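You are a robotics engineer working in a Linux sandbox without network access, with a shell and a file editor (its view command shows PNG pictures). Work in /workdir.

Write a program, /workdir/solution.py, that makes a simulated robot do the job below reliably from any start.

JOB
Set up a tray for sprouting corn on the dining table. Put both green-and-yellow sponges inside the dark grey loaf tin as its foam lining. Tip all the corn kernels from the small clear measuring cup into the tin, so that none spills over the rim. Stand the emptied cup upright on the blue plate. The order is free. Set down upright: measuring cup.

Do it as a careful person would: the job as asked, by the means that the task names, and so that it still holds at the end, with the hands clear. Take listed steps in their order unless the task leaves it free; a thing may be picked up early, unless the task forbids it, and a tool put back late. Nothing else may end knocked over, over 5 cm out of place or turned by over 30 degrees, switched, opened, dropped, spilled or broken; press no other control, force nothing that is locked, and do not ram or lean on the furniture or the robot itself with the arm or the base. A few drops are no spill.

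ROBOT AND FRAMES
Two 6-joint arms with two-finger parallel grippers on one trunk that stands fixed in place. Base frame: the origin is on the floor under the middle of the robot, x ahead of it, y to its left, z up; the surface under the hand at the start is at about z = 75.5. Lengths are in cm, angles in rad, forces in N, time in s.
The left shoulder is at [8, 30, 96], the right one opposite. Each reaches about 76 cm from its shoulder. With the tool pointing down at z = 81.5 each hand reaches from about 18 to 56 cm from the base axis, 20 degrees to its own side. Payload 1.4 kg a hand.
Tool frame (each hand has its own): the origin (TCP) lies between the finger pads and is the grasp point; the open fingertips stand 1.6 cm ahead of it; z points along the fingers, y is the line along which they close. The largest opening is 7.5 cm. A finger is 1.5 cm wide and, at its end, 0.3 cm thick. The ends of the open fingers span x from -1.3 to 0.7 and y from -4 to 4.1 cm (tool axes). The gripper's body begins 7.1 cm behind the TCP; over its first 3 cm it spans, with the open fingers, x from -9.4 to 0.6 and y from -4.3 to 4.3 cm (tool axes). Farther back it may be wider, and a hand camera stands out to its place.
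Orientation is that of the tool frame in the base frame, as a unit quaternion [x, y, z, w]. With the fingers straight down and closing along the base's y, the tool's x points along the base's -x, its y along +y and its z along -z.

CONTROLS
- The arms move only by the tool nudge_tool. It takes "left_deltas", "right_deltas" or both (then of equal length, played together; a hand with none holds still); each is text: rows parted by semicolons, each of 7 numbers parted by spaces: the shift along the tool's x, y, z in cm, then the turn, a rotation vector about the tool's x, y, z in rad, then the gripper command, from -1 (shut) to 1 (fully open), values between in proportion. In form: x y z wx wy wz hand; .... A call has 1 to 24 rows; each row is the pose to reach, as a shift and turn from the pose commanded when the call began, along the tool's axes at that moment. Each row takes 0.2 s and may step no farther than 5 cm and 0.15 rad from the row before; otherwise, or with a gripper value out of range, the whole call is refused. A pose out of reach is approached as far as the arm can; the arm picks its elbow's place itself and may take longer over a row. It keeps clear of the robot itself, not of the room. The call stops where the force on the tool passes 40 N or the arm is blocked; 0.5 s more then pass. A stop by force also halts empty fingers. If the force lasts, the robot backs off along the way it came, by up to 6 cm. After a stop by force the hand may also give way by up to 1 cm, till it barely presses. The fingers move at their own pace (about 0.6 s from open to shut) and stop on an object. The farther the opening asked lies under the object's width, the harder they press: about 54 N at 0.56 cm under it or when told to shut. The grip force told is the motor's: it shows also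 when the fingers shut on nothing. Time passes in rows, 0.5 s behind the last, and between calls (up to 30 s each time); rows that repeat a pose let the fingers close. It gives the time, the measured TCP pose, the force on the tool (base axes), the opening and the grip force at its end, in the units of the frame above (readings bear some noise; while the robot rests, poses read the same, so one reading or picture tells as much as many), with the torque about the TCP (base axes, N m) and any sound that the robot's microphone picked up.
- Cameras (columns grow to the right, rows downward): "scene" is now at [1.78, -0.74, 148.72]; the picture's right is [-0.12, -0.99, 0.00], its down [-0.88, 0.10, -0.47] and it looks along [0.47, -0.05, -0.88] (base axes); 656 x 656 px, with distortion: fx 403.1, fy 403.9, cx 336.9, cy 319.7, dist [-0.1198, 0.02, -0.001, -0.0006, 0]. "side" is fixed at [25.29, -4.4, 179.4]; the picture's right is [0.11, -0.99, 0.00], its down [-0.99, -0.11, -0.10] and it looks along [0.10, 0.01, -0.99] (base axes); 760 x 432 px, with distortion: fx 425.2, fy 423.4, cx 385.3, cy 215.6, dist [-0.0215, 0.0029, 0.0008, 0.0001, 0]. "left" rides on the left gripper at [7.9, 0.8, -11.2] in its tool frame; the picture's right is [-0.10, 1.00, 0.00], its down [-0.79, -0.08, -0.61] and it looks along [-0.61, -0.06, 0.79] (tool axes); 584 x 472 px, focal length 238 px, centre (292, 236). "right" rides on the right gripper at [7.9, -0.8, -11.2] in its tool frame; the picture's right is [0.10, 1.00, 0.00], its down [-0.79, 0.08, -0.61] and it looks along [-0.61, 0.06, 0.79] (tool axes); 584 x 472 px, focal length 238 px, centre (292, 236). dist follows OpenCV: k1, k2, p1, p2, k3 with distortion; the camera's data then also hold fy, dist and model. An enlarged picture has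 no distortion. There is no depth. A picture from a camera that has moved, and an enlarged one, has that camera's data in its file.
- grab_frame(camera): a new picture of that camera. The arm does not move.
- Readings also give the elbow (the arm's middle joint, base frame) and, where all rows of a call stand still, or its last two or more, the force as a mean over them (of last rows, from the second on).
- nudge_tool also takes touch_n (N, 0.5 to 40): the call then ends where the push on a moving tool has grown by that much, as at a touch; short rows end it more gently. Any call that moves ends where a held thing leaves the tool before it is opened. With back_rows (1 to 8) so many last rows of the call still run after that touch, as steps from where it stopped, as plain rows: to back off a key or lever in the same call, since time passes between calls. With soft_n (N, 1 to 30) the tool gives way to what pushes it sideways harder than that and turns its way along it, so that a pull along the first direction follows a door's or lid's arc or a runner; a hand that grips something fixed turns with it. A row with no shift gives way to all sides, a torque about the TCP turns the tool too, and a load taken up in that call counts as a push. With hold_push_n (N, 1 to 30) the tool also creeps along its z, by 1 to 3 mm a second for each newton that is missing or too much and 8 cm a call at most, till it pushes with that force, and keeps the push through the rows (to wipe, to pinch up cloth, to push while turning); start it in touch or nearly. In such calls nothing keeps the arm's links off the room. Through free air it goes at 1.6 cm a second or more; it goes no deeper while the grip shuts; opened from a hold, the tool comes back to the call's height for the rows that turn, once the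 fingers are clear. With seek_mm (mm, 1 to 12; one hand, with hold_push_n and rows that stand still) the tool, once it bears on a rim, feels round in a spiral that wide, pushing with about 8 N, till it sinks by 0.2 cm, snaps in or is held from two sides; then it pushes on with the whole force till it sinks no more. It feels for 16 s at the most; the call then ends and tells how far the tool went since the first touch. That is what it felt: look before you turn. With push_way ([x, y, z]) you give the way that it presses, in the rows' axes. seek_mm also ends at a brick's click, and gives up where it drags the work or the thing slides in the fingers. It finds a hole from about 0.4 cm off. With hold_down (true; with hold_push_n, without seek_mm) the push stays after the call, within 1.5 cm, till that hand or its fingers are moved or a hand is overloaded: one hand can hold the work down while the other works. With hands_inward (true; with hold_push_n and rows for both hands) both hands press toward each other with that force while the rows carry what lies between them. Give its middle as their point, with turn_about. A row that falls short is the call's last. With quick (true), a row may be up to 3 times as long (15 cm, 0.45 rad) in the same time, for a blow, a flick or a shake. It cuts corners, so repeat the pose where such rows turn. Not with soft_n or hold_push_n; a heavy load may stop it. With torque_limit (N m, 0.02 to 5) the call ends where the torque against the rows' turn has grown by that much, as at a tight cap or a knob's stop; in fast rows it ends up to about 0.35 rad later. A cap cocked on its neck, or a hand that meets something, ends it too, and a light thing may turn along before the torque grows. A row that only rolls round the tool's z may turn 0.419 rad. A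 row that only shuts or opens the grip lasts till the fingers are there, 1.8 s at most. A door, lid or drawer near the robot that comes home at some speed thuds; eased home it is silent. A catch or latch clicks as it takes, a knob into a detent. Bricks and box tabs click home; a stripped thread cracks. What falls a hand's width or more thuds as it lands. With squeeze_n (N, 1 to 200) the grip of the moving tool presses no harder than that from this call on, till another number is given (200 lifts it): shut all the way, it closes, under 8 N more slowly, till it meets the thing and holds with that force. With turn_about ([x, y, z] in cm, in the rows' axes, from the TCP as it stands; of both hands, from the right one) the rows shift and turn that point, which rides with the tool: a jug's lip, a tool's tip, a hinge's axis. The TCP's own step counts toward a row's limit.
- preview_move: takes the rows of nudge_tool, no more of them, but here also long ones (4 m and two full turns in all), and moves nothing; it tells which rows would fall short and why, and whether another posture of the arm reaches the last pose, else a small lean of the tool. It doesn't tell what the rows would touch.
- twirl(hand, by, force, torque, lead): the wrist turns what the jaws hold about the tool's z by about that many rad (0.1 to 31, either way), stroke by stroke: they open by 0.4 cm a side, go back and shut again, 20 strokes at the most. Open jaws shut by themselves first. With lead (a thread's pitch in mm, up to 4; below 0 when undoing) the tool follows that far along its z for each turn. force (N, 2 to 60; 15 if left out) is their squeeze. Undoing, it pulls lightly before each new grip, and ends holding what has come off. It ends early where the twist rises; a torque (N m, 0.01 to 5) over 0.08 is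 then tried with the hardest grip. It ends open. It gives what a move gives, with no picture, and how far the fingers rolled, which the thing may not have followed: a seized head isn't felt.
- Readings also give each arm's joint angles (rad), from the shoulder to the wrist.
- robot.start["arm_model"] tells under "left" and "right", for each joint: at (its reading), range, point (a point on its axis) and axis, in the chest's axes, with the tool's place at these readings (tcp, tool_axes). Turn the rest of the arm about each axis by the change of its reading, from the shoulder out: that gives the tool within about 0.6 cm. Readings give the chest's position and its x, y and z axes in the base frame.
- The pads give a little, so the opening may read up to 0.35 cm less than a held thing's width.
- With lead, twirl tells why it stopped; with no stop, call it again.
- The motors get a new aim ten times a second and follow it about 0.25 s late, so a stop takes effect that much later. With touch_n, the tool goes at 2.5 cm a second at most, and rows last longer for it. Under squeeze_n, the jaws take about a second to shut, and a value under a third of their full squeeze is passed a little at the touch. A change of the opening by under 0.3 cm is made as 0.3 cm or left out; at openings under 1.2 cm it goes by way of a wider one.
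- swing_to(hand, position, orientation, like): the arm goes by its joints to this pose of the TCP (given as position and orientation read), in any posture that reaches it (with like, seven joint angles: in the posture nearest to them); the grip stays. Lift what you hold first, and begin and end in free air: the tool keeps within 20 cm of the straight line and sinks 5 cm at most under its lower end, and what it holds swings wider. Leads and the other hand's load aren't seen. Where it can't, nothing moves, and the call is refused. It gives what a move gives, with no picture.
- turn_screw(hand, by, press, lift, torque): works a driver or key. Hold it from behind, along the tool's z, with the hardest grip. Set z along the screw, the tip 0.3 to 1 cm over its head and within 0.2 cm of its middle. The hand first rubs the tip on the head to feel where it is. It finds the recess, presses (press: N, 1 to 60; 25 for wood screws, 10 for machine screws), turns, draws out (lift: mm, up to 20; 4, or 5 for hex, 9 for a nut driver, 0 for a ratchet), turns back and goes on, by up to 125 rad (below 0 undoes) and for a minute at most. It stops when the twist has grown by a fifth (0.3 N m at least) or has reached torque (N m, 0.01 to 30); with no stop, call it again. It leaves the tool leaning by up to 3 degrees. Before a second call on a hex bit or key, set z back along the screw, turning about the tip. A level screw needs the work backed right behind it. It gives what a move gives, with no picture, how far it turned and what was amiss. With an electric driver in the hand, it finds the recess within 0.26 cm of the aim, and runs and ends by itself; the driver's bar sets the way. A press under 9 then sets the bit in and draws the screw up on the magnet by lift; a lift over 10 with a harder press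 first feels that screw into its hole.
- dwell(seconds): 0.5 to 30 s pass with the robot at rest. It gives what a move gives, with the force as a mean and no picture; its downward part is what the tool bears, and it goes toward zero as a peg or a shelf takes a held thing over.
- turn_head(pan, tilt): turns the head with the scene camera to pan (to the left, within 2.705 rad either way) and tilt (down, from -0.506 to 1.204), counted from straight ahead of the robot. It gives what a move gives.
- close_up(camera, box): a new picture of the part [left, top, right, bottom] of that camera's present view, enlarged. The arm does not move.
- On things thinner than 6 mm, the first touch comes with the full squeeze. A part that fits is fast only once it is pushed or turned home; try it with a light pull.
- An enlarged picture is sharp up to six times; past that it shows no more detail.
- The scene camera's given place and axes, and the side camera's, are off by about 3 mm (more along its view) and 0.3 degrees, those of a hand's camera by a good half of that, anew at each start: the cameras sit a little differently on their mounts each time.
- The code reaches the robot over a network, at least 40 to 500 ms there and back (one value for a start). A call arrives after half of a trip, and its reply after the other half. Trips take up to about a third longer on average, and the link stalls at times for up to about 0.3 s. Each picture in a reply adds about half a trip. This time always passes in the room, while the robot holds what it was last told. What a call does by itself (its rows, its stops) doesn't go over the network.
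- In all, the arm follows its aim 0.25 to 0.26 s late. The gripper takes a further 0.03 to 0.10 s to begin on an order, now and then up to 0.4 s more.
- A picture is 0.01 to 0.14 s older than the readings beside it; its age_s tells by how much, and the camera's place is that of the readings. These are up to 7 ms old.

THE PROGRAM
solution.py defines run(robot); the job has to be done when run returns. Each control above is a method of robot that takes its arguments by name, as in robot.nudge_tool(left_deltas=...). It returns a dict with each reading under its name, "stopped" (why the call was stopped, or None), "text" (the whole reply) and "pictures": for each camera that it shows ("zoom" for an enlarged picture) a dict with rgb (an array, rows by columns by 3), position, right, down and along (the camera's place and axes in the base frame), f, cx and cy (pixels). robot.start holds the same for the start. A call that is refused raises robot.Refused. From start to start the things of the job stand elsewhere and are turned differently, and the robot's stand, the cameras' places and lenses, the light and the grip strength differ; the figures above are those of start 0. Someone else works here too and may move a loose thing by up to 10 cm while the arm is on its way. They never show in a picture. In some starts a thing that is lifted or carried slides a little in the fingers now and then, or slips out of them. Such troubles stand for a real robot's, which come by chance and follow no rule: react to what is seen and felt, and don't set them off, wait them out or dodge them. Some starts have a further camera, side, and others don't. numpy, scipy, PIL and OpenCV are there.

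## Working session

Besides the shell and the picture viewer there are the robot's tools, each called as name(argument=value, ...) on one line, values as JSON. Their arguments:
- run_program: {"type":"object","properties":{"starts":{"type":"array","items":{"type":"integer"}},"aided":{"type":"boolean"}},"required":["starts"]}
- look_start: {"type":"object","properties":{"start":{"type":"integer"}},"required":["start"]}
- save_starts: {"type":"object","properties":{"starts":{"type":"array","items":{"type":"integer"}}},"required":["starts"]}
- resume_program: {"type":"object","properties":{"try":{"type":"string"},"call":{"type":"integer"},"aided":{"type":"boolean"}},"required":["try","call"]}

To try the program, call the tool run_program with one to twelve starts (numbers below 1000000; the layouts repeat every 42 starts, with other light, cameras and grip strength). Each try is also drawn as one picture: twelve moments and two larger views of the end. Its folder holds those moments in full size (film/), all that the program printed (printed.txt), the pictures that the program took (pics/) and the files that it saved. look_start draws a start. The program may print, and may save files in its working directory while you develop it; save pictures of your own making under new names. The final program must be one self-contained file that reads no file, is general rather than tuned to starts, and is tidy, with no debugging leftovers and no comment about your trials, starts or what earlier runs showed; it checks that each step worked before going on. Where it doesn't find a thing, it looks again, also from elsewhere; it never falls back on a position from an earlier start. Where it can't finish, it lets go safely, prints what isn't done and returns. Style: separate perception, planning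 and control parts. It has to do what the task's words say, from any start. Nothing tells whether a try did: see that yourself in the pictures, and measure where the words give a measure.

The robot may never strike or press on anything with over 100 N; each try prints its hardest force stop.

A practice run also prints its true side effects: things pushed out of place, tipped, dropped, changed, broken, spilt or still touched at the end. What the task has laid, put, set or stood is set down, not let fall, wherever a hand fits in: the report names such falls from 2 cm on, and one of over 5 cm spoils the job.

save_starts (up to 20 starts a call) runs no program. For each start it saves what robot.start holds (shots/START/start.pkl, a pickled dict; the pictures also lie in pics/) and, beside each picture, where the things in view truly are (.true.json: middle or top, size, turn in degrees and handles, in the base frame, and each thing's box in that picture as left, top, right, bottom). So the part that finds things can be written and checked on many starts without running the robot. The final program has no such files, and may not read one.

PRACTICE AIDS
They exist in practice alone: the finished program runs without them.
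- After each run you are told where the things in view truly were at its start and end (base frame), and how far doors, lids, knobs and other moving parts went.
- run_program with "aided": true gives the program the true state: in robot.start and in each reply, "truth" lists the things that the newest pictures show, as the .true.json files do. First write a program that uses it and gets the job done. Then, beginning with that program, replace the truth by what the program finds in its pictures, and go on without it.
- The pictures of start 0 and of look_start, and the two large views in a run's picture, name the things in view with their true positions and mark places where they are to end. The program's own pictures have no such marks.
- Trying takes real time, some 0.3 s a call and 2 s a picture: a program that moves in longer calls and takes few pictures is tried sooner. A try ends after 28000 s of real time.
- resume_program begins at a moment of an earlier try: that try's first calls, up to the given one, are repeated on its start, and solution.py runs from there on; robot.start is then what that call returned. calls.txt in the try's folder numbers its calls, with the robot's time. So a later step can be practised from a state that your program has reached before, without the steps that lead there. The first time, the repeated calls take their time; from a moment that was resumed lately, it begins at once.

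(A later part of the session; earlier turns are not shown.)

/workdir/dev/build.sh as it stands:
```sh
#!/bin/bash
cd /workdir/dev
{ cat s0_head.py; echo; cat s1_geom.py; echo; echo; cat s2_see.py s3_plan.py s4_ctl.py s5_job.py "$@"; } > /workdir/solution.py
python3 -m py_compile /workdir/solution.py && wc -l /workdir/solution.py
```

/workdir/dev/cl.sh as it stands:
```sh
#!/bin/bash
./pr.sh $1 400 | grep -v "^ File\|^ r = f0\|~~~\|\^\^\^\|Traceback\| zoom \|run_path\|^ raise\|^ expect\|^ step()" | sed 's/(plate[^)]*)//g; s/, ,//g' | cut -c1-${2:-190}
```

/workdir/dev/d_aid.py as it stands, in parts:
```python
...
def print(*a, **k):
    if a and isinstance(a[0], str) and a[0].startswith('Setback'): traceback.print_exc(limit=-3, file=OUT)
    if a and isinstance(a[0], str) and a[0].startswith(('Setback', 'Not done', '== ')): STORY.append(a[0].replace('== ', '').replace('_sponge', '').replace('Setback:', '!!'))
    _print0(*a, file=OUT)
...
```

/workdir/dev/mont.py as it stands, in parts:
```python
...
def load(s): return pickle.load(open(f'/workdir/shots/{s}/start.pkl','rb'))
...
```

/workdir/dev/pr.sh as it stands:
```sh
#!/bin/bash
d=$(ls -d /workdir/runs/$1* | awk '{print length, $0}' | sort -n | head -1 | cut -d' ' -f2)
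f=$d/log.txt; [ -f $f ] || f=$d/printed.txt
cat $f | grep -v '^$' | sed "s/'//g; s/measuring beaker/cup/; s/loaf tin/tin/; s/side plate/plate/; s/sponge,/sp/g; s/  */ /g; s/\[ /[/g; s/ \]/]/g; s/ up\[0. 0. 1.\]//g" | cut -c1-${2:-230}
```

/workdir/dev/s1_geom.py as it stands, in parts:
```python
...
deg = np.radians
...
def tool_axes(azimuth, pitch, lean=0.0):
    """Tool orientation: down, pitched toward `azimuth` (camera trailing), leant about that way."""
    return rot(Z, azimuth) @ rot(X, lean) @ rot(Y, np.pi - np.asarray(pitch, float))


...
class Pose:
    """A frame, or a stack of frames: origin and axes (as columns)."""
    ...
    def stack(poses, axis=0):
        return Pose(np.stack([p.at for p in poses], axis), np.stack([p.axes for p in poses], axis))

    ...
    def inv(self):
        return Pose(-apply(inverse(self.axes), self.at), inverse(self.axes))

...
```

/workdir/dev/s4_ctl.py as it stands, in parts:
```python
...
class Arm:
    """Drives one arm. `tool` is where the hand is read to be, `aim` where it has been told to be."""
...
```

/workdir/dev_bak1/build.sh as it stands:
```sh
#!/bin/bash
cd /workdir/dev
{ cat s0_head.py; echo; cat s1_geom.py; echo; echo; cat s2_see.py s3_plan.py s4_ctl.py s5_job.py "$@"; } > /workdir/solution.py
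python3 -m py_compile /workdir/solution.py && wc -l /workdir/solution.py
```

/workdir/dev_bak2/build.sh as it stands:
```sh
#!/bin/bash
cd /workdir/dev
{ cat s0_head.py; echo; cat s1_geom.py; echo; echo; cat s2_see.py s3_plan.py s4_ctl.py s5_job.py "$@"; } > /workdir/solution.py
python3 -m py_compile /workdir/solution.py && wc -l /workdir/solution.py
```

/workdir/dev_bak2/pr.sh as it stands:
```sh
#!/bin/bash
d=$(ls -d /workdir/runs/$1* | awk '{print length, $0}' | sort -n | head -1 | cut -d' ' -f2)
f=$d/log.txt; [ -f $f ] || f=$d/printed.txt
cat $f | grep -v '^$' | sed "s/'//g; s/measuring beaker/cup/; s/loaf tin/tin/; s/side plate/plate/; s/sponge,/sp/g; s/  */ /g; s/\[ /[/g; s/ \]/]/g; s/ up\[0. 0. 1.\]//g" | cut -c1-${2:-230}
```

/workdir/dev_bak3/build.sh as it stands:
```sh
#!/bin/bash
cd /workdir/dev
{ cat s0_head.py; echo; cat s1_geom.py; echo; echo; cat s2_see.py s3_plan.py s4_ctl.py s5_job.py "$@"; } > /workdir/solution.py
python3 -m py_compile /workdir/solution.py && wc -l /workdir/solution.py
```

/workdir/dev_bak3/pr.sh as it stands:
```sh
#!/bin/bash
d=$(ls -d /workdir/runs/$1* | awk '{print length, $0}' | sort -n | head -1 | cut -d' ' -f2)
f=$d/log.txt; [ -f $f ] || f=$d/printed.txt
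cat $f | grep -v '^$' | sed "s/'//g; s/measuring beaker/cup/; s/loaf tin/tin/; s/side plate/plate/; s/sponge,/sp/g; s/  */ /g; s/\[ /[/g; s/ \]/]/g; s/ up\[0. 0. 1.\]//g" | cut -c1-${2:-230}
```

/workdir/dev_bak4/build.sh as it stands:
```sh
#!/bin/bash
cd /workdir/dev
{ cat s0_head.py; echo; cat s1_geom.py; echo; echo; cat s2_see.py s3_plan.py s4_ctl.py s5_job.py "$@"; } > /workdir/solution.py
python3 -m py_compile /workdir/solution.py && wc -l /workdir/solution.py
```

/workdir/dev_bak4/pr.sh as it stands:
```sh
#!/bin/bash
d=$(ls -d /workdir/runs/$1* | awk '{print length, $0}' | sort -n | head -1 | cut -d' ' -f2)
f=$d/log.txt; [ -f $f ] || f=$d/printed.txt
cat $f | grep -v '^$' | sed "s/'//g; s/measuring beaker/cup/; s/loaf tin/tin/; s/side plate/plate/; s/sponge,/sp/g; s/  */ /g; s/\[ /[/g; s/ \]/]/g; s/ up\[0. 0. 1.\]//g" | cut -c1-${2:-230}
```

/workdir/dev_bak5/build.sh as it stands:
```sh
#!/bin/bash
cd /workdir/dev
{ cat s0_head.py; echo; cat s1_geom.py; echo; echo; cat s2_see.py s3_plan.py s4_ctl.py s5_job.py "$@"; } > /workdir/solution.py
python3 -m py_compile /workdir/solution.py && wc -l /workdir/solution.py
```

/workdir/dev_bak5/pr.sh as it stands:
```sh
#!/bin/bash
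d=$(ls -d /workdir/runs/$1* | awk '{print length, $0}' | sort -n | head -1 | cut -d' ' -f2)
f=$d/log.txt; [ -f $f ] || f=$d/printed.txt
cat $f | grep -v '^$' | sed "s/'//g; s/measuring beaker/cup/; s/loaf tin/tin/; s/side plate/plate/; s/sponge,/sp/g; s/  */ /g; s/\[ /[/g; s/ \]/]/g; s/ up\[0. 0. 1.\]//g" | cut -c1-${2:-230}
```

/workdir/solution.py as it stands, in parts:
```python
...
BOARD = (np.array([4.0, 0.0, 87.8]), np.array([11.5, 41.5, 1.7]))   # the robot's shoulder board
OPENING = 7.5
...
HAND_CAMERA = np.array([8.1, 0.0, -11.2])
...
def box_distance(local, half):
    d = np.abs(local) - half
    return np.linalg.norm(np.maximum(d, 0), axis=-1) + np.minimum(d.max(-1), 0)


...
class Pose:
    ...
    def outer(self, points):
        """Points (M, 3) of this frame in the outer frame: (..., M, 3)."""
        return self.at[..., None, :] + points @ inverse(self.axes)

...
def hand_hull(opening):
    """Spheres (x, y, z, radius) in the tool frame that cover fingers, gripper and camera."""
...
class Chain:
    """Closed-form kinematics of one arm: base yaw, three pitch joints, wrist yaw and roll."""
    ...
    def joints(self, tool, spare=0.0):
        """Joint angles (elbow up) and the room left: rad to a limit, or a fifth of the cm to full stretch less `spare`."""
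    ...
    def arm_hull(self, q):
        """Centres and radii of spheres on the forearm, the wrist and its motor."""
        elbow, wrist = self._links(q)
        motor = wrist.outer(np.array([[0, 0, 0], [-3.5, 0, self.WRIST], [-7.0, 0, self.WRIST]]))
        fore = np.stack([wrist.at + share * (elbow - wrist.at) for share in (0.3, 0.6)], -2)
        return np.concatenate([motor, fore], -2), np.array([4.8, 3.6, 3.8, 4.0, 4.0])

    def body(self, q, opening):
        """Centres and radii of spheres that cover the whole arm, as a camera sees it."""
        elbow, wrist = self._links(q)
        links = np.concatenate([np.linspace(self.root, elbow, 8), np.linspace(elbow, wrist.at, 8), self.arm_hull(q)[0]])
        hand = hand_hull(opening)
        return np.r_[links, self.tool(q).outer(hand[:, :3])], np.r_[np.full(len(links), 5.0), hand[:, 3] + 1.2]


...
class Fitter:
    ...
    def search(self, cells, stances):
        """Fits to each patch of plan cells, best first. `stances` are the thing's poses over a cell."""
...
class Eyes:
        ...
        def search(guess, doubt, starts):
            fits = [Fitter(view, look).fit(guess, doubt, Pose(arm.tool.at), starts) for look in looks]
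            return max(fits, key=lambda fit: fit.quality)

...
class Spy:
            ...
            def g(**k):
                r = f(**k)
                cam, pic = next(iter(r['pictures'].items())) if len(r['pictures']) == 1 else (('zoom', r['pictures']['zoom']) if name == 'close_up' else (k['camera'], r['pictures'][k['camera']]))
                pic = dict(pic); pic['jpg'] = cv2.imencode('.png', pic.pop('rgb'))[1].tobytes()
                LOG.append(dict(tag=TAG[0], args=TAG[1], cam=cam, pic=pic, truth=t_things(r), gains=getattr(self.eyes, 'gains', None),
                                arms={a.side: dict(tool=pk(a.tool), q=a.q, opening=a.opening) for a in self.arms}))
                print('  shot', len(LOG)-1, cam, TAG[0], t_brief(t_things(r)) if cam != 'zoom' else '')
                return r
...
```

```bash
cd /workdir/dev; ls ../runs | tail -14; ./cl.sh 047_*272 260 2>/dev/null | grep -n "TEXT\|Setback\|== " | head -40; grep -h "TEXT" ../runs/04[4-7]*/log.txt | sed 's/[0-9.]\+/N/g' | sort | uniq -c | sort -rn | head -20
```

```text
045_start279
046_start279
047_start252
047_start259
047_start261
047_start263
047_start265
047_start266
047_start272
047_start276
047_start277
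047_start280
047_start292
047_start299
8:== slide_sponge ([28.18 37.2 77.1] yaw19, Slide above=True from [26.29 35.94 80.2] to [30.28 38.61 80.2] end [31.51 39.43 77.1] yaw19)
24:== take_sponge ([29.76 37.93 77.1] yaw18, [31.67 38.53 78.39] yaw-162 up[0.48 0.15 -0.87])
32: TEXT left hand out of reach, approached as far as the arm can: row 3 (row 3: the arm would meet the robots body; short by 0.5 cm and 0.0 rad) / left joints allow a turn about the tools z of: [0.0, -2.269]
36: TEXT left hand out of reach, approached as far as the arm can: row 2 (row 2: the arm would meet the robots body; short by 0.9 cm and 0.0 rad) / left joints allow a turn about the tools z of: [0.0, -2.269]
40: TEXT left hand out of reach, approached as far as the arm can: row 2 (row 2: the arm would meet the robots body; short by 0.7 cm and 0.017 rad) / left joints allow a turn about the tools z of: [0.0, -2.269]
57:Setback: the fingers did not get round a sponge.
58:== let_go ()
63:== take_sponge ([29.77 37.93 77.1] yaw17, [31.68 38.53 78.39] yaw-163 up[0.48 0.15 -0.87])
64: TEXT left hand out of reach, approached as far as the arm can: row 1 (row 1: the arm cant take that pose from this posture; short by 0.7 cm and 0.017 rad) / left joints allow a turn about the tools z of: [0.349, -0.349]
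70:Setback: a sponge is not where it was.
71:== let_go ()
72: TEXT left hand out of reach, approached as far as the arm can: row 8 (row 8: joint 4 at its end (1 is at the shoulder); short by 2.2 cm and 0.035 rad) / left joints allow a turn about the tools z of: [0.175, -0.175]
75: TEXT left hand out of reach, approached as far as the arm can: row 4 (row 4: joint 4 at its end (1 is at the shoulder); short by 0.6 cm and 0.017 rad) / left joints allow a turn about the tools z of: [0.0, 0.0]
79:== take_sponge ([29.77 37.93 77.1] yaw17, [31.68 38.53 78.39] yaw-163 up[0.48 0.15 -0.87])
80: TEXT left hand out of reach, approached as far as the arm can: row 1 (row 1: joint 4 at its end (1 is at the shoulder); short by 1.3 cm and 0.017 rad) / left joints allow a turn about the tools z of: [0.0, 0.0]
86:Setback: a sponge is not where it was.
87:== let_go ()
88: TEXT left hand out of reach, approached as far as the arm can: row 5 (row 5: joint 4 at its end (1 is at the shoulder); short by 0.8 cm and 0.017 rad) / left joints allow a turn about the tools z of: [0.175, -1.047]
90: TEXT left hand out of reach, approached as far as the arm can: row 1 (row 1: joint 4 at its end (1 is at the shoulder); short by 0.8 cm and 0.017 rad) / left joints allow a turn about the tools z of: [0.175, -1.047]
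94:== take_sponge ([29.78 37.93 77.1] yaw17, [31.69 38.52 78.39] yaw-163 up[0.48 0.15 -0.87])
95: TEXT left hand out of reach, approached as far as the arm can: row 1 (row 1: joint 4 at its end (1 is at the shoulder); short by 1.4 cm and 0.017 rad) / left joints allow a turn about the tools z of: [0.175, -1.047]
100:Setback: a sponge is not where it was.
101:== let_go ()
102: TEXT left hand out of reach, approached as far as the arm can: row 1 (row 1: joint 4 at its end (1 is at the shoulder); short by 0.9 cm and 0.017 rad) / left joints allow a turn about the tools z of: [0.175, -1.047]
107:== take_sponge ([29.77 37.93 77.1] yaw18, [31.68 38.53 78.39] yaw-162 up[0.48 0.15 -0.87])
112:Setback: a sponge is not where it was.
113:== let_go ()
119:== take_sponge ([29.78 37.93 77.1] yaw17, [31.69 38.53 78.39] yaw-163 up[0.48 0.15 -0.87])
124:Setback: a sponge is not where it was.
125:== let_go ()
131:== take_sponge ([29.78 37.93 77.1] yaw17, [31.68 38.53 78.39] yaw-163 up[0.48 0.15 -0.87])
136:Setback: a sponge is not where it was.
137:== let_go ()
143:== take_sponge ([29.78 37.93 77.1] yaw17, [31.68 38.53 78.39] yaw-163 up[0.48 0.15 -0.87])
148:Setback: a sponge is not where it was.
149:== let_go ()
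155:== take_sponge ([29.78 37.93 77.1] yaw17, [31.69 38.53 78.39] yaw-163 up[0.48 0.15 -0.87])
160:Setback: a sponge is not where it was.
161:== let_go ()
167:== take_sponge ([29.75 37.92 77.1] yaw17, [31.66 38.52 78.39] yaw-163 up[0.48 0.15 -0.87])
      5    TEXT left joints allow a turn about the tool's z of: [N, -N] / stopped in row N (left hand): the held thing left the tool; the commanded pose is now the measured one
      5    TEXT left hand out of reach, approached as far as the arm can: row N (row N: joint N at its end (N is at the shoulder); short by N cm and N rad) / left joints allow a turn about the tool's z of: [N, -N]
      4    TEXT left joints allow a turn about the tool's z of: [N, -N] / stops so far: N, the hardest at N N / stopped in row N (left hand): the force on the tool passed its limit at N N (the readings are from after the stop); the commanded pose is now the measured one
      3    TEXT left hand out of reach, approached as far as the arm can: row N (row N: the arm would meet the robot's body; short by N cm and N rad) / left joints allow a turn about the tool's z of: [N, -N]
      2    TEXT left hand out of reach, approached as far as the arm can: row N (row N: the arm can't take that pose from this posture; short by N cm and N rad) / left joints allow a turn about the tool's z of: [N, -N]
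      2    TEXT left hand out of reach, approached as far as the arm can: row N (row N: joint N at its end (N is at the shoulder); short by N cm and N rad) / left joints allow a turn about the tool's z of: [N, N]
      1    TEXT right joints allow a turn about the tool's z of: [N, N] / stops so far: N, the hardest at N N / stopped in row N (right hand): the force on the tool passed its limit at N N (the readings are from after the stop); the commanded pose is now the measured one
      1    TEXT right joints allow a turn about the tool's z of: [N, -N] / stops so far: N, the hardest at N N / stopped in row N (right hand): the force on the tool passed its limit at N N (the readings are from after the stop); the commanded pose is now the measured one
      1    TEXT right joints allow a turn about the tool's z of: [N, -N] / stopped in row N (right hand): the held thing left the tool; the commanded pose is now the measured one
```

```bash
cd /workdir/dev; sed -n 80,120p d_aid.py; ./cl.sh 047_*272 200 2>/dev/null | sed -n '1,8p;24,34p'; cat ed.py
```

```text
Eyes.__init__ = _einit
_run0 = run
def run(robot):
    try: _run0(Spy(robot))
    except Exception as e: traceback.print_exc(file=OUT); STORY.append('CRASH ' + repr(e))
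    finally:
        pickle.dump(LOG, open('log.pkl', 'wb'))
        OUT.close(); _print0(' '.join(w for i, w in enumerate(STORY) if STORY[max(i-2, 0):i].count(w) == 0 or w == 'slide'))
 shot 0 scene start [(sp [28.3, 37.2, 77.1], 78.7, -161), (tin, [44.0, 37.0, 79.0], 0, -90.0), (sp [55.9, 61.3, 77.1], 78.7, -11), (cup, [51.6, 18.3, 79.3], 0, 73.0), ]
 shot 1 left start [(sp [28.3, 37.2, 77.1], 78.7, -161), (tin, [44.0, 37.0, 79.0], 0, -90.0), (sp [55.9, 61.3, 77.1], 78.7, -11), (cup, [51.6, 18.3, 79.3], 0, 73.0), ]
 shot 2 right start [(sp [28.3, 37.2, 77.1], 78.7, -161), (tin, [44.0, 37.0, 79.0], 0, -90.0), (sp [55.9, 61.3, 77.1], 78.7, -11), (cup, [51.6, 18.3, 79.3], 0, 73.0), ]
 t5.3 left n18 at[27.53 44.65 132.66] off[0.08 -0.02 -0.41] [-0.6 0.7 -0.1] F[1.6 -2.2 -2.9] w7.5 gf0.1 room0.52
 t9.4 right n17 at[27.65 -44.74 132.57] off[0.2 -0.05 -0.5] [0.5 1.1 -0.2] F[0.1 1.4 -3.] w7.5 gf0.0 room0.52
 shot 3 scene survey [(sp [28.3, 37.2, 77.1], 78.7, -161), (tin, [44.0, 37.0, 79.0], 0, -90.0), (sp [55.9, 61.3, 77.1], 78.7, -11), (cup, [51.6, 18.3, 79.3], 0, 73.0), ]
 -> survey (1.3s) tin [44.15 37.1 75.5] yaw90 | plate [32.66 10.21 75.5] yaw-0 | cup [51.79 18.28 75.5] yaw-0 corn True | sp [55.94 61.5 77.1] yaw169 | sp [28.18 37.2 77.1] yaw19
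== slide_sponge ([28.18 37.2 77.1] yaw19, Slide above=True from [26.29 35.94 80.2] to [30.28 38.61 80.2] end [31.51 39.43 77.1] yaw19)
== take_sponge ([29.76 37.93 77.1] yaw18, [31.67 38.53 78.39] yaw-162 up[0.48 0.15 -0.87])
 t38.3 left n1 at[27.61 44.81 132.96] off[0.16 0.14 -0.11] [-0.3 0.1 -0.2] F[-0.4 -0.1 -2.6] w7.5 gf0.1 room0.52
 t42.0 left n15 at[31.98 38.66 85.24] off[0.31 0.13 0.35] [0.1 -0.6 0.] F[1.2 -0.1 2.3] w7.5 gf0.1 room0.49
 shot 14 left sponge [(sp [29.8, 37.9, 77.1], 78.7, -161), (tin, [44.0, 37.0, 79.0], 0, -90.0), (sp [55.9, 61.3, 77.1], 78.7, -11), (cup, [51.6, 18.3, 79.3], 0, 73.0), ]
 -> sponge (0.1s) seen [29.72 38.57 77.78] yaw17 up[-0.03 -0.01 1.] upright [29.49 38.49 77.86] shift [-0.28 0.57 0.76] moved False
 t44.1 left n5 at[31.35 38.91 81.82] off[0.26 -0.03 0.23] [0.2 -0.1 -0.] F[0.3 -0.7 2.2] w7.5 gf0.0 room0.39
 shot 15 left sponge [(sp [29.8, 37.9, 77.1], 78.7, -161), (tin, [44.0, 37.0, 79.0], 0, -90.0), (sp [55.9, 61.3, 77.1], 78.7, -11), (cup, [51.6, 18.3, 79.3], 0, 73.0), ]
 -> sponge (0.1s) seen [29.58 38.66 77.63] yaw17 up[-0.05 -0.02 1.] upright [29.39 38.6 77.72] shift [-0.37 0.67 0.62] moved False
 TEXT left hand out of reach, approached as far as the arm can: row 3 (row 3: the arm would meet the robots body; short by 0.5 cm and 0.0 rad) / left joints allow a turn about the tools z of: [0.0, -2
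 t46.0 left n4 at[31.28 39.07 80.93] off[0.23 -0.14 0.96] [-0.1 0.2 -0.] F[2.5 -1.1 1.6] w7.5 gf0.1 room0.33
 shot 16 left sponge [(sp [29.8, 37.9, 77.1], 78.7, -161), (tin, [44.0, 37.0, 79.0], 0, -90.0), (sp [55.9, 61.3, 77.1], 78.7, -11), (cup, [51.6, 18.3, 79.3], 0, 73.0), ]
def sub(f,a,b,n=1):
    s=open(f).read(); assert s.count(a)>=1,(f,a); assert n!=1 or s.count(a)==1,(f,a,s.count(a)); open(f,'w').write(s.replace(a,b))
def between(f,a,b,new):
    s=open(f).read(); i=s.index(a); j=s.index(b,i); open(f,'w').write(s[:i]+new+s[j:])
```

```bash
cd /workdir/dev; cat > d_body.py <<'EOF'


import re, pickle
def run(robot):
    arm = Arm(robot, "left")
    out = []
    for pitch, az, y, z in itertools.product((-20, 0, 15, 30, 45), (-30, 17, 50), (44, 38, 25, 10), (78.4, 81.0, 85.0)):
        xs = np.arange(38.0, 14.0, -1.0)[:24]
        axes = tool_axes(deg(az), deg(pitch))
        poses = Pose(np.stack([xs, 0*xs+y, 0*xs+z], -1), np.repeat(axes[None], len(xs), 0))
        local = arm.aim.inv() @ poses
        rows = np.c_[local.at, Rotation.from_matrix(local.axes).as_rotvec(), np.ones(len(local))]
        text = "; ".join(" ".join(f"{v:.4f}" for v in row) for row in rows)
        try: r = robot.preview_move(left_deltas=text)["text"]
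        except robot.Refused as e: r = 'REFUSED ' + str(e)
        out.append((pitch, az, y, z, r))
    pickle.dump(out, open('body.pkl', 'wb'))
    print(out[0][-1][:300])
EOF
./build.sh d_body.py
```

```text
1968 /workdir/solution.py
```

run_program(starts=[272])

```text
start 272: the program ran to its end; ended at 39 s after 180 calls; force stops 0; side effects: none; picture: runs/048_start272/film.png
truly, at the start (base frame, cm): sponge middle [28.3, 37.2, 77.1]; loaf tin middle [44.0, 37.0, 79.0], turned -90.0 degrees; sponge middle [55.9, 61.3, 77.1]; measuring beaker middle [51.6, 18.3, 79.3], turned 73.0 degrees; side plate middle [32.7, 10.4, 76.6], turned 174.0 degrees; salt shaker middle [64.5, 19.3, 81.5], turned -90.0 degrees; serving turntable middle [67.0, 30.0, 77.7], turned to -0.0 degrees (shut 0.0, open 360.0); pepper shaker middle [69.7, 19.3, 81.5], turned -90.0 degrees; juice glass middle [55.0, 70.0, 80.0], turned -90.0 degrees
truly, at the end (base frame, cm): sponge middle [28.3, 37.2, 77.1]; loaf tin middle [44.0, 37.0, 79.0], turned -90.0 degrees; sponge middle [55.9, 61.3, 77.1]; measuring beaker middle [51.6, 18.3, 79.3], turned 73.0 degrees; side plate middle [32.7, 10.4, 76.6], turned 174.0 degrees; salt shaker middle [64.5, 19.3, 81.5], turned -90.0 degrees; serving turntable middle [67.0, 30.0, 77.7], turned to -0.0 degrees (shut 0.0, open 360.0); pepper shaker middle [69.7, 19.3, 81.5], turned -90.0 degrees; juice glass middle [55.0, 70.0, 80.0], turned -90.0 degrees
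truly, parts that move: serving turntable turns from 0 (shut) to 360 (open) degrees: -0 at the start, -0 to -0 on the way, -0 at the end
left hand would fall short: row 21, 22, 23, 24 (row 21: the arm would meet the robot's body; short by 0.9 cm and 0.0 rad; no clear posture reaches the last pose from here)
```

```bash
cd /workdir/dev; ./build.sh >/dev/null; cat offline.py | head -30; cat > t67.py <<'EOF'
import sys,pickle,re; sys.path.insert(0,'/workdir')
from solution import *
np.set_printoptions(precision=1,suppress=True)
out=pickle.load(open('/workdir/runs/048_start272/body.pkl','rb'))
st=pickle.load(open('/workdir/shots/0/start.pkl','rb'))
ch=Chain('left',st['arm_model']['left'],np.array(st['chest position'],float))
hull=hand_hull(OPENING)
for pitch,az,y,z,t in out:
    m=re.search(r'\(row (\d+): ([^;]*); short by ([\d.]+)',t)
    if not m: print(pitch,az,y,z,'ok'); continue
    if 'body' not in m.group(2): continue
    x=38-(int(m.group(1))-1)+float(m.group(3))
    tool=Pose(np.array([x,y,z]),tool_axes(deg(az),deg(pitch)))
    q,room=ch.joints(tool); l,r=ch.arm_hull(q)
    c=np.r_[tool.outer(hull[:,:3]),l]; rr=np.r_[hull[:,3],r]
    d=box_distance(c-BOARD[0],BOARD[1])-rr
    k=d.argmin()
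    print(pitch,az,y,z,'x %.1f gap %.1f'%(x,d[k]),'sphere',k-len(hull),c[k],'cam',tool.outer(HAND_CAMERA[None])[0], 'room %.2f'%room)
EOF
python3 t67.py | grep -v ok | head -120
```

```text
import sys,time,pickle
src=''.join(open(f'/workdir/dev/{n}.py').read() for n in ('s0_head','s1_geom','s2_see','s3_plan'))
exec(compile(src,'all','exec'))
from mont import load
from tab2 import things,spyaw
np.set_printoptions(precision=2,suppress=True,linewidth=200)
def truth_world(th):
    w=World(); sp=[]; cyl=[]
    for t in th:
        c=t['centre']; n=t['name']
        if n=='loaf tin': w.tin=Pose.flat(c[0],c[1],TABLE,deg(t['yaw']))
        elif n=='side plate': w.plate=Pose.flat(c[0],c[1],TABLE)
        elif n=='measuring beaker': w.cup=Pose.flat(c[0],c[1],t['foot_top_z'][0])
        elif n=='sponge': sp.append(Pose.flat(c[0],c[1],c[2],spyaw(t)[0]))
        elif n=='serving turntable': cyl.append((c[0],c[1],13.2,78.3)); tt=np.array(c)
        else:
            cyl.append((c[0],c[1],t['size'][0]/2,t['foot_top_z'][1]))
            if n=='salt shaker': ty=deg(t['yaw'])
    w.sponges=tuple(sp)
    # room frame from the turntable: table edges
    ty={0:deg(-135),1:deg(-90),2:deg(-180)}[0 if -35<tt[1]<0 else 1 if tt[1]>0 else 2]
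    fr=Pose.flat(tt[0],tt[1],TABLE,ty+np.pi/2)
    g=fr@Pose.flat(-12,40,0); cyl.append((g.at[0],g.at[1],3.3,84.5))
    corner=np.array([0,-90,TABLE]); P=np.stack(np.meshgrid(np.arange(120),np.arange(200),np.arange(20),indexing='ij'),-1)+corner
    d=np.min([box_distance(np.stack([np.hypot(P[...,0]-x,P[...,1]-y),P[...,2]-z+20],-1),[r,20]) for x,y,r,z in cyl],0)
    w.clutter=Field(d,corner)
    L=fr.inner(P[:,:,0].astype(float)); w.top=Field(np.minimum(L[...,0]+44,L[...,1]+35),corner[:2])
    return w
def planners():
    m=load(0)['arm_model']; return {s:Planner(Chain(s,m[s],np.array([0,0,96.]))) for s in('left','right')}
-20 -30 44 78.4 x 18.9 gap 2.4 sphere -47 [17.2 37.9 84. ] cam [15.6 45.9 91.7] room 0.60
-20 -30 44 81.0 x 19.5 gap 1.8 sphere -49 [17.4 38.1 85.5] cam [16.2 45.9 94.3] room 0.65
-20 -30 44 85.0 x 19.5 gap 1.4 sphere -57 [17.  40.1 85.6] cam [16.2 45.9 98.3] room 0.54
-20 -30 38 78.4 x 18.9 gap 0.0 sphere -1 [15.6 39.9 91.7] cam [15.6 39.9 91.7] room 0.55
-20 -30 38 81.0 x 19.5 gap 1.8 sphere -49 [17.4 32.1 85.5] cam [16.2 39.9 94.3] room 0.60
-20 -30 38 85.0 x 19.5 gap 1.4 sphere -57 [17.  34.1 85.6] cam [16.2 39.9 98.3] room 0.49
-20 -30 25 78.4 x 18.9 gap 0.0 sphere -1 [15.6 26.9 91.7] cam [15.6 26.9 91.7] room 0.66
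-20 -30 25 81.0 x 19.5 gap 1.8 sphere -49 [17.4 19.1 85.5] cam [16.2 26.9 94.3] room 0.59
-20 -30 25 85.0 x 19.5 gap 1.4 sphere -57 [17.  21.1 85.6] cam [16.2 26.9 98.3] room 0.42
-20 -30 10 78.4 x 19.0 gap 0.0 sphere -1 [15.7 11.9 91.7] cam [15.7 11.9 91.7] room 0.54
-20 -30 10 81.0 x 19.5 gap 1.8 sphere -49 [17.4  4.1 85.5] cam [16.2 11.9 94.3] room 0.45
-20 -30 10 85.0 x 19.5 gap 1.4 sphere -57 [17.   6.1 85.6] cam [16.2 11.9 98.3] room 0.31
-20 17 44 78.4 x 15.6 gap 0.4 sphere -1 [12.  42.9 91.7] cam [12.  42.9 91.7] room 0.71
-20 17 44 81.0 x 16.5 gap 2.8 sphere -1 [12.9 42.9 94.3] cam [12.9 42.9 94.3] room 0.59
-20 17 44 85.0 x 16.5 gap 2.0 sphere -57 [17.6 39.5 85.6] cam [12.9 42.9 98.3] room 0.42
-20 17 38 78.4 x 18.0 gap 0.0 sphere -1 [14.4 36.9 91.7] cam [14.4 36.9 91.7] room 0.67
-20 17 38 81.0 x 18.8 gap 2.6 sphere -1 [15.2 36.9 94.3] cam [15.2 36.9 94.3] room 0.59
-20 17 38 85.0 x 18.8 gap 1.8 sphere -56 [17.2 42.3 85.6] cam [15.2 36.9 98.3] room 0.41
-20 17 25 78.4 x 18.0 gap 0.0 sphere -1 [14.4 23.9 91.7] cam [14.4 23.9 91.7] room 0.56
-20 17 25 81.0 x 18.8 gap 2.4 sphere -48 [18.1 31.2 85.5] cam [15.2 23.9 94.3] room 0.62
-20 17 25 85.0 x 18.8 gap 1.6 sphere -56 [17.2 29.3 85.6] cam [15.2 23.9 98.3] room 0.45
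-20 17 10 78.4 x 18.2 gap 0.0 sphere -1 [14.6  8.9 91.7] cam [14.6  8.9 91.7] room 0.79
-20 17 10 81.0 x 18.8 gap 2.4 sphere -48 [18.1 16.2 85.5] cam [15.2  8.9 94.3] room 0.68
-20 17 10 85.0 x 18.8 gap 1.6 sphere -56 [17.2 14.3 85.6] cam [15.2  8.9 98.3] room 0.51
-20 50 38 78.4 x 20.4 gap 1.1 sphere -1 [18.  35.1 91.7] cam [18.  35.1 91.7] room 0.68
-20 50 38 81.0 x 20.4 gap 1.5 sphere -48 [16.4 42.8 85.5] cam [18.  35.1 94.3] room 0.57
-20 50 38 85.0 x 20.3 gap 0.8 sphere -52 [16.5 41.8 87.5] cam [17.9 35.1 98.3] room 0.41
-20 50 25 78.4 x 20.4 gap 1.1 sphere -1 [18.  22.1 91.7] cam [18.  22.1 91.7] room 0.51
-20 50 25 81.0 x 20.4 gap 0.9 sphere -48 [16.4 29.8 85.5] cam [18.  22.1 94.3] room 0.54
-20 50 25 85.0 x 20.4 gap 0.7 sphere -48 [16.4 29.8 89.5] cam [18.  22.1 98.3] room 0.52
-20 50 10 78.4 x 20.4 gap 1.1 sphere -1 [18.   7.1 91.7] cam [18.   7.1 91.7] room 0.59
-20 50 10 81.0 x 20.4 gap 0.9 sphere -48 [16.4 14.8 85.5] cam [18.   7.1 94.3] room 0.62
-20 50 10 85.0 x 20.4 gap 0.7 sphere -48 [16.4 14.8 89.5] cam [18.   7.1 98.3] room 0.65
0 -30 44 78.4 x 20.1 gap 2.0 sphere -47 [16.6 38.9 84.2] cam [13.1 48.  89.6] room 0.49
0 -30 44 81.0 x 20.0 gap 0.8 sphere -47 [16.5 38.9 86.8] cam [13.  48.  92.2] room 0.53
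0 -30 44 85.0 x 19.1 gap -0.1 sphere -49 [15.6 38.9 89.6] cam [12.1 48.  96.2] room 0.58
0 -30 38 78.4 x 20.1 gap -1.6 sphere -1 [13.1 42.  89.6] cam [13.1 42.  89.6] room 0.38
0 -30 38 81.0 x 20.0 gap 0.6 sphere -1 [13.  42.  92.2] cam [13.  42.  92.2] room 0.43
0 -30 38 85.0 x 19.1 gap -0.1 sphere -49 [15.6 32.9 89.6] cam [12.1 42.  96.2] room 0.49
0 -30 25 78.4 x 20.1 gap -2.1 sphere -1 [13.1 29.1 89.6] cam [13.1 29.1 89.6] room 0.40
0 -30 25 81.0 x 20.7 gap 0.5 sphere -1 [13.7 29.1 92.2] cam [13.7 29.1 92.2] room 0.47
0 -30 25 85.0 x 21.2 gap 2.0 sphere -49 [17.7 19.9 89.6] cam [14.2 29.1 96.2] room 0.57
0 -30 10 78.4 x 20.1 gap -2.1 sphere -1 [13.1 14.1 89.6] cam [13.1 14.1 89.6] room 0.79
0 -30 10 81.0 x 20.0 gap 0.5 sphere -1 [13.  14.1 92.2] cam [13.  14.1 92.2] room 0.79
0 -30 10 85.0 x 19.2 gap 0.0 sphere -49 [15.7  4.9 89.6] cam [12.2 14.1 96.2] room 0.63
0 17 44 78.4 x 16.2 gap -2.0 sphere -1 [ 8.5 41.6 89.6] cam [ 8.5 41.6 89.6] room 0.47
0 17 44 81.0 x 15.9 gap 0.5 sphere -1 [ 8.2 41.6 92.2] cam [ 8.2 41.6 92.2] room 0.50
0 17 44 85.0 x 16.0 gap 1.4 sphere -55 [17.  39.1 86.5] cam [ 8.3 41.6 96.2] room 0.59
0 17 38 78.4 x 18.6 gap -2.1 sphere -1 [10.9 35.6 89.6] cam [10.9 35.6 89.6] room 0.40
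0 17 38 81.0 x 18.6 gap 0.5 sphere -1 [10.9 35.6 92.2] cam [10.9 35.6 92.2] room 0.44
0 17 38 85.0 x 19.4 gap 2.2 sphere -54 [17.5 42.6 86.5] cam [11.7 35.6 96.2] room 0.56
0 17 25 78.4 x 18.8 gap -2.1 sphere -1 [11.1 22.6 89.6] cam [11.1 22.6 89.6] room 0.33
0 17 25 81.0 x 18.7 gap 0.5 sphere -1 [11.  22.6 92.2] cam [11.  22.6 92.2] room 0.37
0 17 25 85.0 x 18.4 gap 0.5 sphere -48 [16.2 30.7 89.6] cam [10.7 22.6 96.2] room 0.46
0 17 10 78.4 x 18.9 gap -2.1 sphere -1 [11.2  7.6 89.6] cam [11.2  7.6 89.6] room 0.65
0 17 10 81.0 x 18.8 gap 0.5 sphere -1 [11.1  7.6 92.2] cam [11.1  7.6 92.2] room 0.68
0 17 10 85.0 x 18.4 gap 0.5 sphere -48 [16.2 15.7 89.6] cam [10.7  7.6 96.2] room 0.64
0 50 44 78.4 x 15.7 gap -2.1 sphere -1 [10.5 37.8 89.6] cam [10.5 37.8 89.6] room 0.49
0 50 38 78.4 x 21.5 gap -1.4 sphere -1 [16.3 31.8 89.6] cam [16.3 31.8 89.6] room 0.49
0 50 38 81.0 x 21.4 gap 0.6 sphere -1 [16.2 31.8 92.2] cam [16.2 31.8 92.2] room 0.53
0 50 38 85.0 x 20.2 gap -0.2 sphere -50 [15.5 41.3 88.5] cam [15.  31.8 96.2] room 0.58
0 50 25 78.4 x 21.5 gap -1.4 sphere -1 [16.3 18.8 89.6] cam [16.3 18.8 89.6] room 0.37
0 50 25 81.0 x 21.4 gap 0.6 sphere -1 [16.2 18.8 92.2] cam [16.2 18.8 92.2] room 0.41
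0 50 25 85.0 x 20.2 gap -0.2 sphere -50 [15.5 28.3 88.5] cam [15.  18.8 96.2] room 0.47
0 50 10 78.4 x 21.5 gap -1.4 sphere -1 [16.3  3.8 89.6] cam [16.3  3.8 89.6] room 0.45
0 50 10 81.0 x 21.4 gap 0.6 sphere -1 [16.2  3.8 92.2] cam [16.2  3.8 92.2] room 0.45
0 50 10 85.0 x 20.2 gap -0.2 sphere -50 [15.5 13.3 88.5] cam [15.   3.8 96.2] room 0.41
15 -30 44 78.4 x 21.5 gap 2.1 sphere -21 [18.6 41.8 85.3] cam [12.2 49.4 87.1] room 0.45
15 -30 44 81.0 x 21.1 gap 0.6 sphere -47 [16.3 39.6 86.5] cam [11.8 49.4 89.7] room 0.48
15 -30 44 85.0 x 19.4 gap -0.4 sphere -49 [14.9 39.5 89.3] cam [10.1 49.4 93.7] room 0.54
15 -30 38 78.4 x 21.5 gap -0.9 sphere -3 [15.  41.8 87.9] cam [12.2 43.4 87.1] room 0.30
15 -30 38 81.0 x 21.1 gap -0.3 sphere -1 [11.8 43.4 89.7] cam [11.8 43.4 89.7] room 0.34
15 -30 38 85.0 x 19.4 gap -0.4 sphere -49 [14.9 33.5 89.3] cam [10.1 43.4 93.7] room 0.41
15 -30 25 78.4 x 21.8 gap -3.2 sphere -1 [12.5 30.4 87.1] cam [12.5 30.4 87.1] room 0.23
15 -30 25 81.0 x 21.2 gap -1.9 sphere -1 [11.9 30.4 89.7] cam [11.9 30.4 89.7] room 0.27
15 -30 25 85.0 x 23.2 gap 2.1 sphere -1 [13.9 30.4 93.7] cam [13.9 30.4 93.7] room 0.44
15 -30 10 78.4 x 21.6 gap -3.2 sphere -1 [12.3 15.4 87.1] cam [12.3 15.4 87.1] room 0.58
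15 -30 10 81.0 x 21.1 gap -1.9 sphere -1 [11.8 15.4 89.7] cam [11.8 15.4 89.7] room 0.61
15 -30 10 85.0 x 19.4 gap -0.4 sphere -49 [14.9  5.5 89.3] cam [10.1 15.4 93.7] room 0.65
15 17 44 78.4 x 19.4 gap -2.8 sphere -1 [ 9.1 40.9 87.1] cam [ 9.1 40.9 87.1] room 0.35
15 17 44 81.0 x 17.2 gap -1.9 sphere -1 [ 6.9 40.9 89.7] cam [ 6.9 40.9 89.7] room 0.35
15 17 44 85.0 x 16.2 gap 0.7 sphere -49 [16.4 37.7 89.3] cam [ 5.9 40.9 93.7] room 0.43
15 17 38 78.4 x 22.8 gap -3.2 sphere -1 [12.5 34.9 87.1] cam [12.5 34.9 87.1] room 0.31
15 17 38 81.0 x 21.4 gap -1.9 sphere -1 [11.1 34.9 89.7] cam [11.1 34.9 89.7] room 0.32
15 17 38 85.0 x 23.4 gap 2.1 sphere -1 [13.1 34.9 93.7] cam [13.1 34.9 93.7] room 0.48
15 17 25 78.4 x 22.8 gap -3.2 sphere -1 [12.5 21.9 87.1] cam [12.5 21.9 87.1] room 0.28
15 17 25 81.0 x 20.5 gap -1.9 sphere -1 [10.2 21.9 89.7] cam [10.2 21.9 89.7] room 0.26
15 17 25 85.0 x 18.5 gap -0.4 sphere -48 [15.2 30.4 89.3] cam [ 8.2 21.9 93.7] room 0.33
15 17 10 78.4 x 20.5 gap -3.2 sphere -1 [10.2  6.9 87.1] cam [10.2  6.9 87.1] room 0.60
15 17 10 81.0 x 20.0 gap -1.9 sphere -1 [ 9.7  6.9 89.7] cam [ 9.7  6.9 89.7] room 0.63
15 17 10 85.0 x 18.5 gap -0.4 sphere -48 [15.2 15.4 89.3] cam [ 8.2  6.9 93.7] room 0.69
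15 50 44 78.4 x 19.8 gap -3.2 sphere -1 [12.9 35.8 87.1] cam [12.9 35.8 87.1] room 0.35
15 50 44 81.0 x 17.5 gap -1.9 sphere -1 [10.6 35.8 89.7] cam [10.6 35.8 89.7] room 0.34
15 50 44 85.0 x 19.8 gap 2.1 sphere -1 [12.9 35.8 93.7] cam [12.9 35.8 93.7] room 0.49
15 50 38 78.4 x 22.6 gap -2.0 sphere -1 [15.7 29.8 87.1] cam [15.7 29.8 87.1] room 0.31
15 50 38 81.0 x 22.3 gap -1.9 sphere -1 [15.4 29.8 89.7] cam [15.4 29.8 89.7] room 0.35
15 50 38 85.0 x 22.3 gap 0.8 sphere -48 [16.6 40.7 89.3] cam [15.4 29.8 93.7] room 0.45
15 50 25 78.4 x 22.6 gap -2.0 sphere -1 [15.7 16.8 87.1] cam [15.7 16.8 87.1] room 0.31
15 50 25 81.0 x 22.2 gap -1.9 sphere -1 [15.3 16.8 89.7] cam [15.3 16.8 89.7] room 0.35
15 50 25 85.0 x 20.4 gap -0.6 sphere -50 [15.1 27.7 88.3] cam [13.5 16.8 93.7] room 0.40
15 50 10 78.4 x 22.6 gap -2.0 sphere -1 [15.7  1.8 87.1] cam [15.7  1.8 87.1] room 0.30
15 50 10 81.0 x 22.3 gap -1.9 sphere -1 [15.4  1.8 89.7] cam [15.4  1.8 89.7] room 0.29
15 50 10 85.0 x 20.4 gap -0.6 sphere -50 [15.1 12.7 88.3] cam [13.5  1.8 93.7] room 0.23
30 -30 44 78.4 x 22.8 gap 2.3 sphere -21 [18.4 42.6 84.7] cam [11.9 50.3 84. ] room 0.43
30 -30 44 81.0 x 22.5 gap 0.9 sphere -47 [16.6 40.3 85.8] cam [11.6 50.3 86.6] room 0.47
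30 -30 44 85.0 x 19.6 gap -1.0 sphere -49 [14.2 40.  88.8] cam [ 8.7 50.3 90.6] room 0.51
30 -30 38 78.4 x 22.8 gap -0.4 sphere -4 [15.6 42.2 86.4] cam [11.9 44.3 84. ] room 0.24
30 -30 38 81.0 x 22.5 gap -0.4 sphere -4 [15.3 42.2 89. ] cam [11.6 44.3 86.6] room 0.28
30 -30 38 85.0 x 19.6 gap -1.0 sphere -49 [14.2 34.  88.8] cam [ 8.7 44.3 90.6] room 0.34
30 -30 25 78.4 x 29.5 gap 1.5 sphere -1 [18.6 31.3 84. ] cam [18.6 31.3 84. ] room 0.27
30 -30 25 81.0 x 27.8 gap -0.8 sphere -1 [16.9 31.3 86.6] cam [16.9 31.3 86.6] room 0.26
30 -30 25 85.0 x 23.2 gap -1.0 sphere -1 [12.3 31.3 90.6] cam [12.3 31.3 90.6] room 0.24
30 -30 10 78.4 x 29.5 gap 1.5 sphere -1 [18.6 16.3 84. ] cam [18.6 16.3 84. ] room 0.53
30 -30 10 81.0 x 27.8 gap -0.8 sphere -1 [16.9 16.3 86.6] cam [16.9 16.3 86.6] room 0.52
30 -30 10 85.0 x 19.6 gap -1.0 sphere -1 [ 8.7 16.3 90.6] cam [ 8.7 16.3 90.6] room 0.44
30 17 44 78.4 x 31.1 gap 1.9 sphere -1 [19.  40.3 84. ] cam [19.  40.3 84. ] room 0.45
30 17 44 81.0 x 29.2 gap -0.5 sphere -1 [17.1 40.3 86.6] cam [17.1 40.3 86.6] room 0.42
30 17 44 85.0 x 16.4 gap -1.0 sphere -1 [ 4.3 40.3 90.6] cam [ 4.3 40.3 90.6] room 0.29
30 17 38 78.4 x 31.1 gap 1.9 sphere -1 [19.  34.3 84. ] cam [19.  34.3 84. ] room 0.34
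30 17 38 81.0 x 29.2 gap -0.5 sphere -1 [17.1 34.3 86.6] cam [17.1 34.3 86.6] room 0.32
```

```bash
cd /workdir/dev; python3 t67.py | grep -v ok | tail -n +121 | cut -c1-90 | awk 'NR%2==1'; cat > t68.py <<'EOF'
import sys,pickle,re; sys.path.insert(0,'/workdir')
from solution import *
from scipy.optimize import least_squares
np.set_printoptions(precision=2,suppress=True,linewidth=200)
out=pickle.load(open('/workdir/runs/048_start272/body.pkl','rb'))
st=pickle.load(open('/workdir/shots/0/start.pkl','rb'))
ch=Chain('left',st['arm_model']['left'],np.array(st['chest position'],float))
hull=hand_hull(OPENING); C=[]; K=[]
for pitch,az,y,z,t in out:
    m=re.search(r'\(row (\d+): ([^;]*); short by ([\d.]+)',t)
    if not m or 'body' not in m.group(2): continue
    x=38-(int(m.group(1))-1)+float(m.group(3))
    tool=Pose(np.array([x,y,z]),tool_axes(deg(az),deg(pitch)))
    q,room=ch.joints(tool); l,r=ch.arm_hull(q)
    C.append(np.r_[tool.outer(hull[:,:3]),l]); rr=np.r_[hull[:,3],r]; K.append((pitch,az,y,z,round(x,1)))
C=np.array(C)
def gaps(p):
    x1,z0,z1,hy=p
    return (box_distance(C-[x1-11.5,0,(z0+z1)/2],np.array([11.5,hy,(z1-z0)/2]))-rr).min(1)
for p0 in ([15.5,86.1,89.5,41.5],[16,80,85,41.5],[17,82,84,43]):
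    r=least_squares(gaps,p0,loss='soft_l1',f_scale=0.3); g=gaps(r.x); print(r.x, np.percentile(g,[0,5,25,50,75,95,100]))
for k in np.argsort(-g)[:25]: print(K[k],g[k].round(1))
EOF
python3 t68.py
```

```text
30 17 38 85.0 x 24.0 gap -1.0 sphere -1 [11.9 34.3 90.6] cam [11.9 34.3 90.6] room 0.28
30 17 25 81.0 x 29.2 gap -0.5 sphere -1 [17.1 21.3 86.6] cam [17.1 21.3 86.6] room 0.34
30 17 10 78.4 x 31.2 gap 2.0 sphere -1 [19.1  6.3 84. ] cam [19.1  6.3 84. ] room 0.76
30 17 10 85.0 x 18.9 gap -1.0 sphere -1 [ 6.8  6.3 90.6] cam [ 6.8  6.3 90.6] room 0.59
30 50 44 81.0 x 25.5 gap -0.3 sphere -1 [17.4 34.3 86.6] cam [17.4 34.3 86.6] room 0.31
30 50 38 78.4 x 27.5 gap 2.2 sphere -1 [19.4 28.3 84. ] cam [19.4 28.3 84. ] room 0.27
30 50 38 85.0 x 21.8 gap -1.0 sphere -1 [13.7 28.3 90.6] cam [13.7 28.3 90.6] room 0.25
30 50 25 81.0 x 25.4 gap -0.4 sphere -1 [17.3 15.3 86.6] cam [17.3 15.3 86.6] room 0.38
30 50 10 78.4 x 27.5 gap 2.2 sphere -1 [19.4  0.3 84. ] cam [19.4  0.3 84. ] room 0.26
30 50 10 85.0 x 20.6 gap -1.0 sphere -1 [12.5  0.3 90.6] cam [12.5  0.3 90.6] room 0.02
45 -30 44 81.0 x 23.7 gap 1.6 sphere -47 [16.8 40.9 84.8] cam [11.9 50.8 83.2] room 0.47
45 -30 38 78.4 x 25.4 gap 1.0 sphere -7 [18.  42.3 93.2] cam [13.6 44.8 80.6] room 0.22
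45 -30 38 85.0 x 20.2 gap -1.7 sphere -49 [14.  34.5 87.9] cam [ 8.4 44.8 87.2] room 0.33
45 -30 25 81.0 x 30.2 gap 1.9 sphere -1 [18.4 31.8 83.2] cam [18.4 31.8 83.2] room 0.11
45 -30 10 78.4 x 30.2 gap 4.1 sphere -1 [18.4 16.8 80.6] cam [18.4 16.8 80.6] room 0.30
45 -30 10 85.0 x 21.4 gap -3.3 sphere -1 [ 9.6 16.8 87.2] cam [ 9.6 16.8 87.2] room 0.24
45 17 44 81.0 x 32.1 gap 2.4 sphere -1 [19.  40.  83.2] cam [19.  40.  83.2] room 0.26
45 17 38 78.4 x 32.1 gap 4.4 sphere -1 [19.  34.  80.6] cam [19.  34.  80.6] room 0.13
45 17 38 85.0 x 25.9 gap -3.3 sphere -1 [12.8 34.  87.2] cam [12.8 34.  87.2] room 0.09
45 17 25 81.0 x 32.1 gap 2.4 sphere -1 [19.  21.  83.2] cam [19.  21.  83.2] room 0.22
45 17 10 78.4 x 32.1 gap 4.4 sphere -1 [19.   6.  80.6] cam [19.   6.  80.6] room 0.58
45 17 10 85.0 x 19.4 gap -3.3 sphere -1 [ 6.3  6.  87.2] cam [ 6.3  6.  87.2] room 0.39
45 50 44 81.0 x 28.1 gap 2.6 sphere -1 [19.3 33.5 83.2] cam [19.3 33.5 83.2] room 0.16
45 50 38 78.4 x 28.1 gap 4.5 sphere -7 [22.6 31.4 93.2] cam [19.3 27.5 80.6] room 0.09
45 50 38 85.0 x 22.0 gap -3.3 sphere -1 [13.2 27.5 87.2] cam [13.2 27.5 87.2] room 0.09
45 50 25 81.0 x 28.1 gap 2.6 sphere -1 [19.3 14.5 83.2] cam [19.3 14.5 83.2] room 0.43
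45 50 10 78.4 x 28.2 gap 4.6 sphere -1 [19.4 -0.5 80.6] cam [19.4 -0.5 80.6] room 0.06
[16.6   2.34 85.08 42.67] [-0.88 -0.57 -0.18 -0.02  0.28  1.63  4.57]
[16.65 79.96 85.06 42.67] [-0.71 -0.47 -0.18 -0.03  0.22  1.59  4.52]
[16.61 79.16 85.07 43.33] [-1.19 -0.49 -0.19 -0.02  0.27  1.62  4.56]
(15, 17, 38, 85.0, 23.4) 4.6
(15, -30, 25, 85.0, 23.2) 3.5
(30, 17, 38, 85.0, 24.0) 3.4
(30, 50, 44, 85.0, 20.5) 3.0
(15, 50, 44, 85.0, 19.8) 3.0
(30, -30, 25, 85.0, 23.2) 2.9
(0, -30, 25, 85.0, 21.2) 1.8
(15, 50, 44, 81.0, 17.5) 1.7
(15, 50, 38, 85.0, 22.3) 1.7
(30, 17, 25, 85.0, 20.6) 1.6
(15, 17, 38, 81.0, 21.4) 1.2
(30, 50, 38, 85.0, 21.8) 1.0
(0, 17, 38, 85.0, 19.4) 0.9
(45, 50, 10, 81.0, 28.2) 0.7
(45, 50, 10, 78.4, 28.2) 0.7
(15, 17, 44, 81.0, 17.2) 0.6
(30, 50, 44, 78.4, 27.5) 0.6
(30, 50, 25, 78.4, 27.5) 0.6
(30, 50, 38, 78.4, 27.5) 0.6
(30, 50, 10, 78.4, 27.5) 0.6
(0, -30, 25, 81.0, 20.7) 0.6
(45, 50, 44, 78.4, 28.1) 0.6
(45, 50, 38, 78.4, 28.1) 0.6
(45, 50, 44, 81.0, 28.1) 0.6
(45, 50, 25, 81.0, 28.1) 0.6
```

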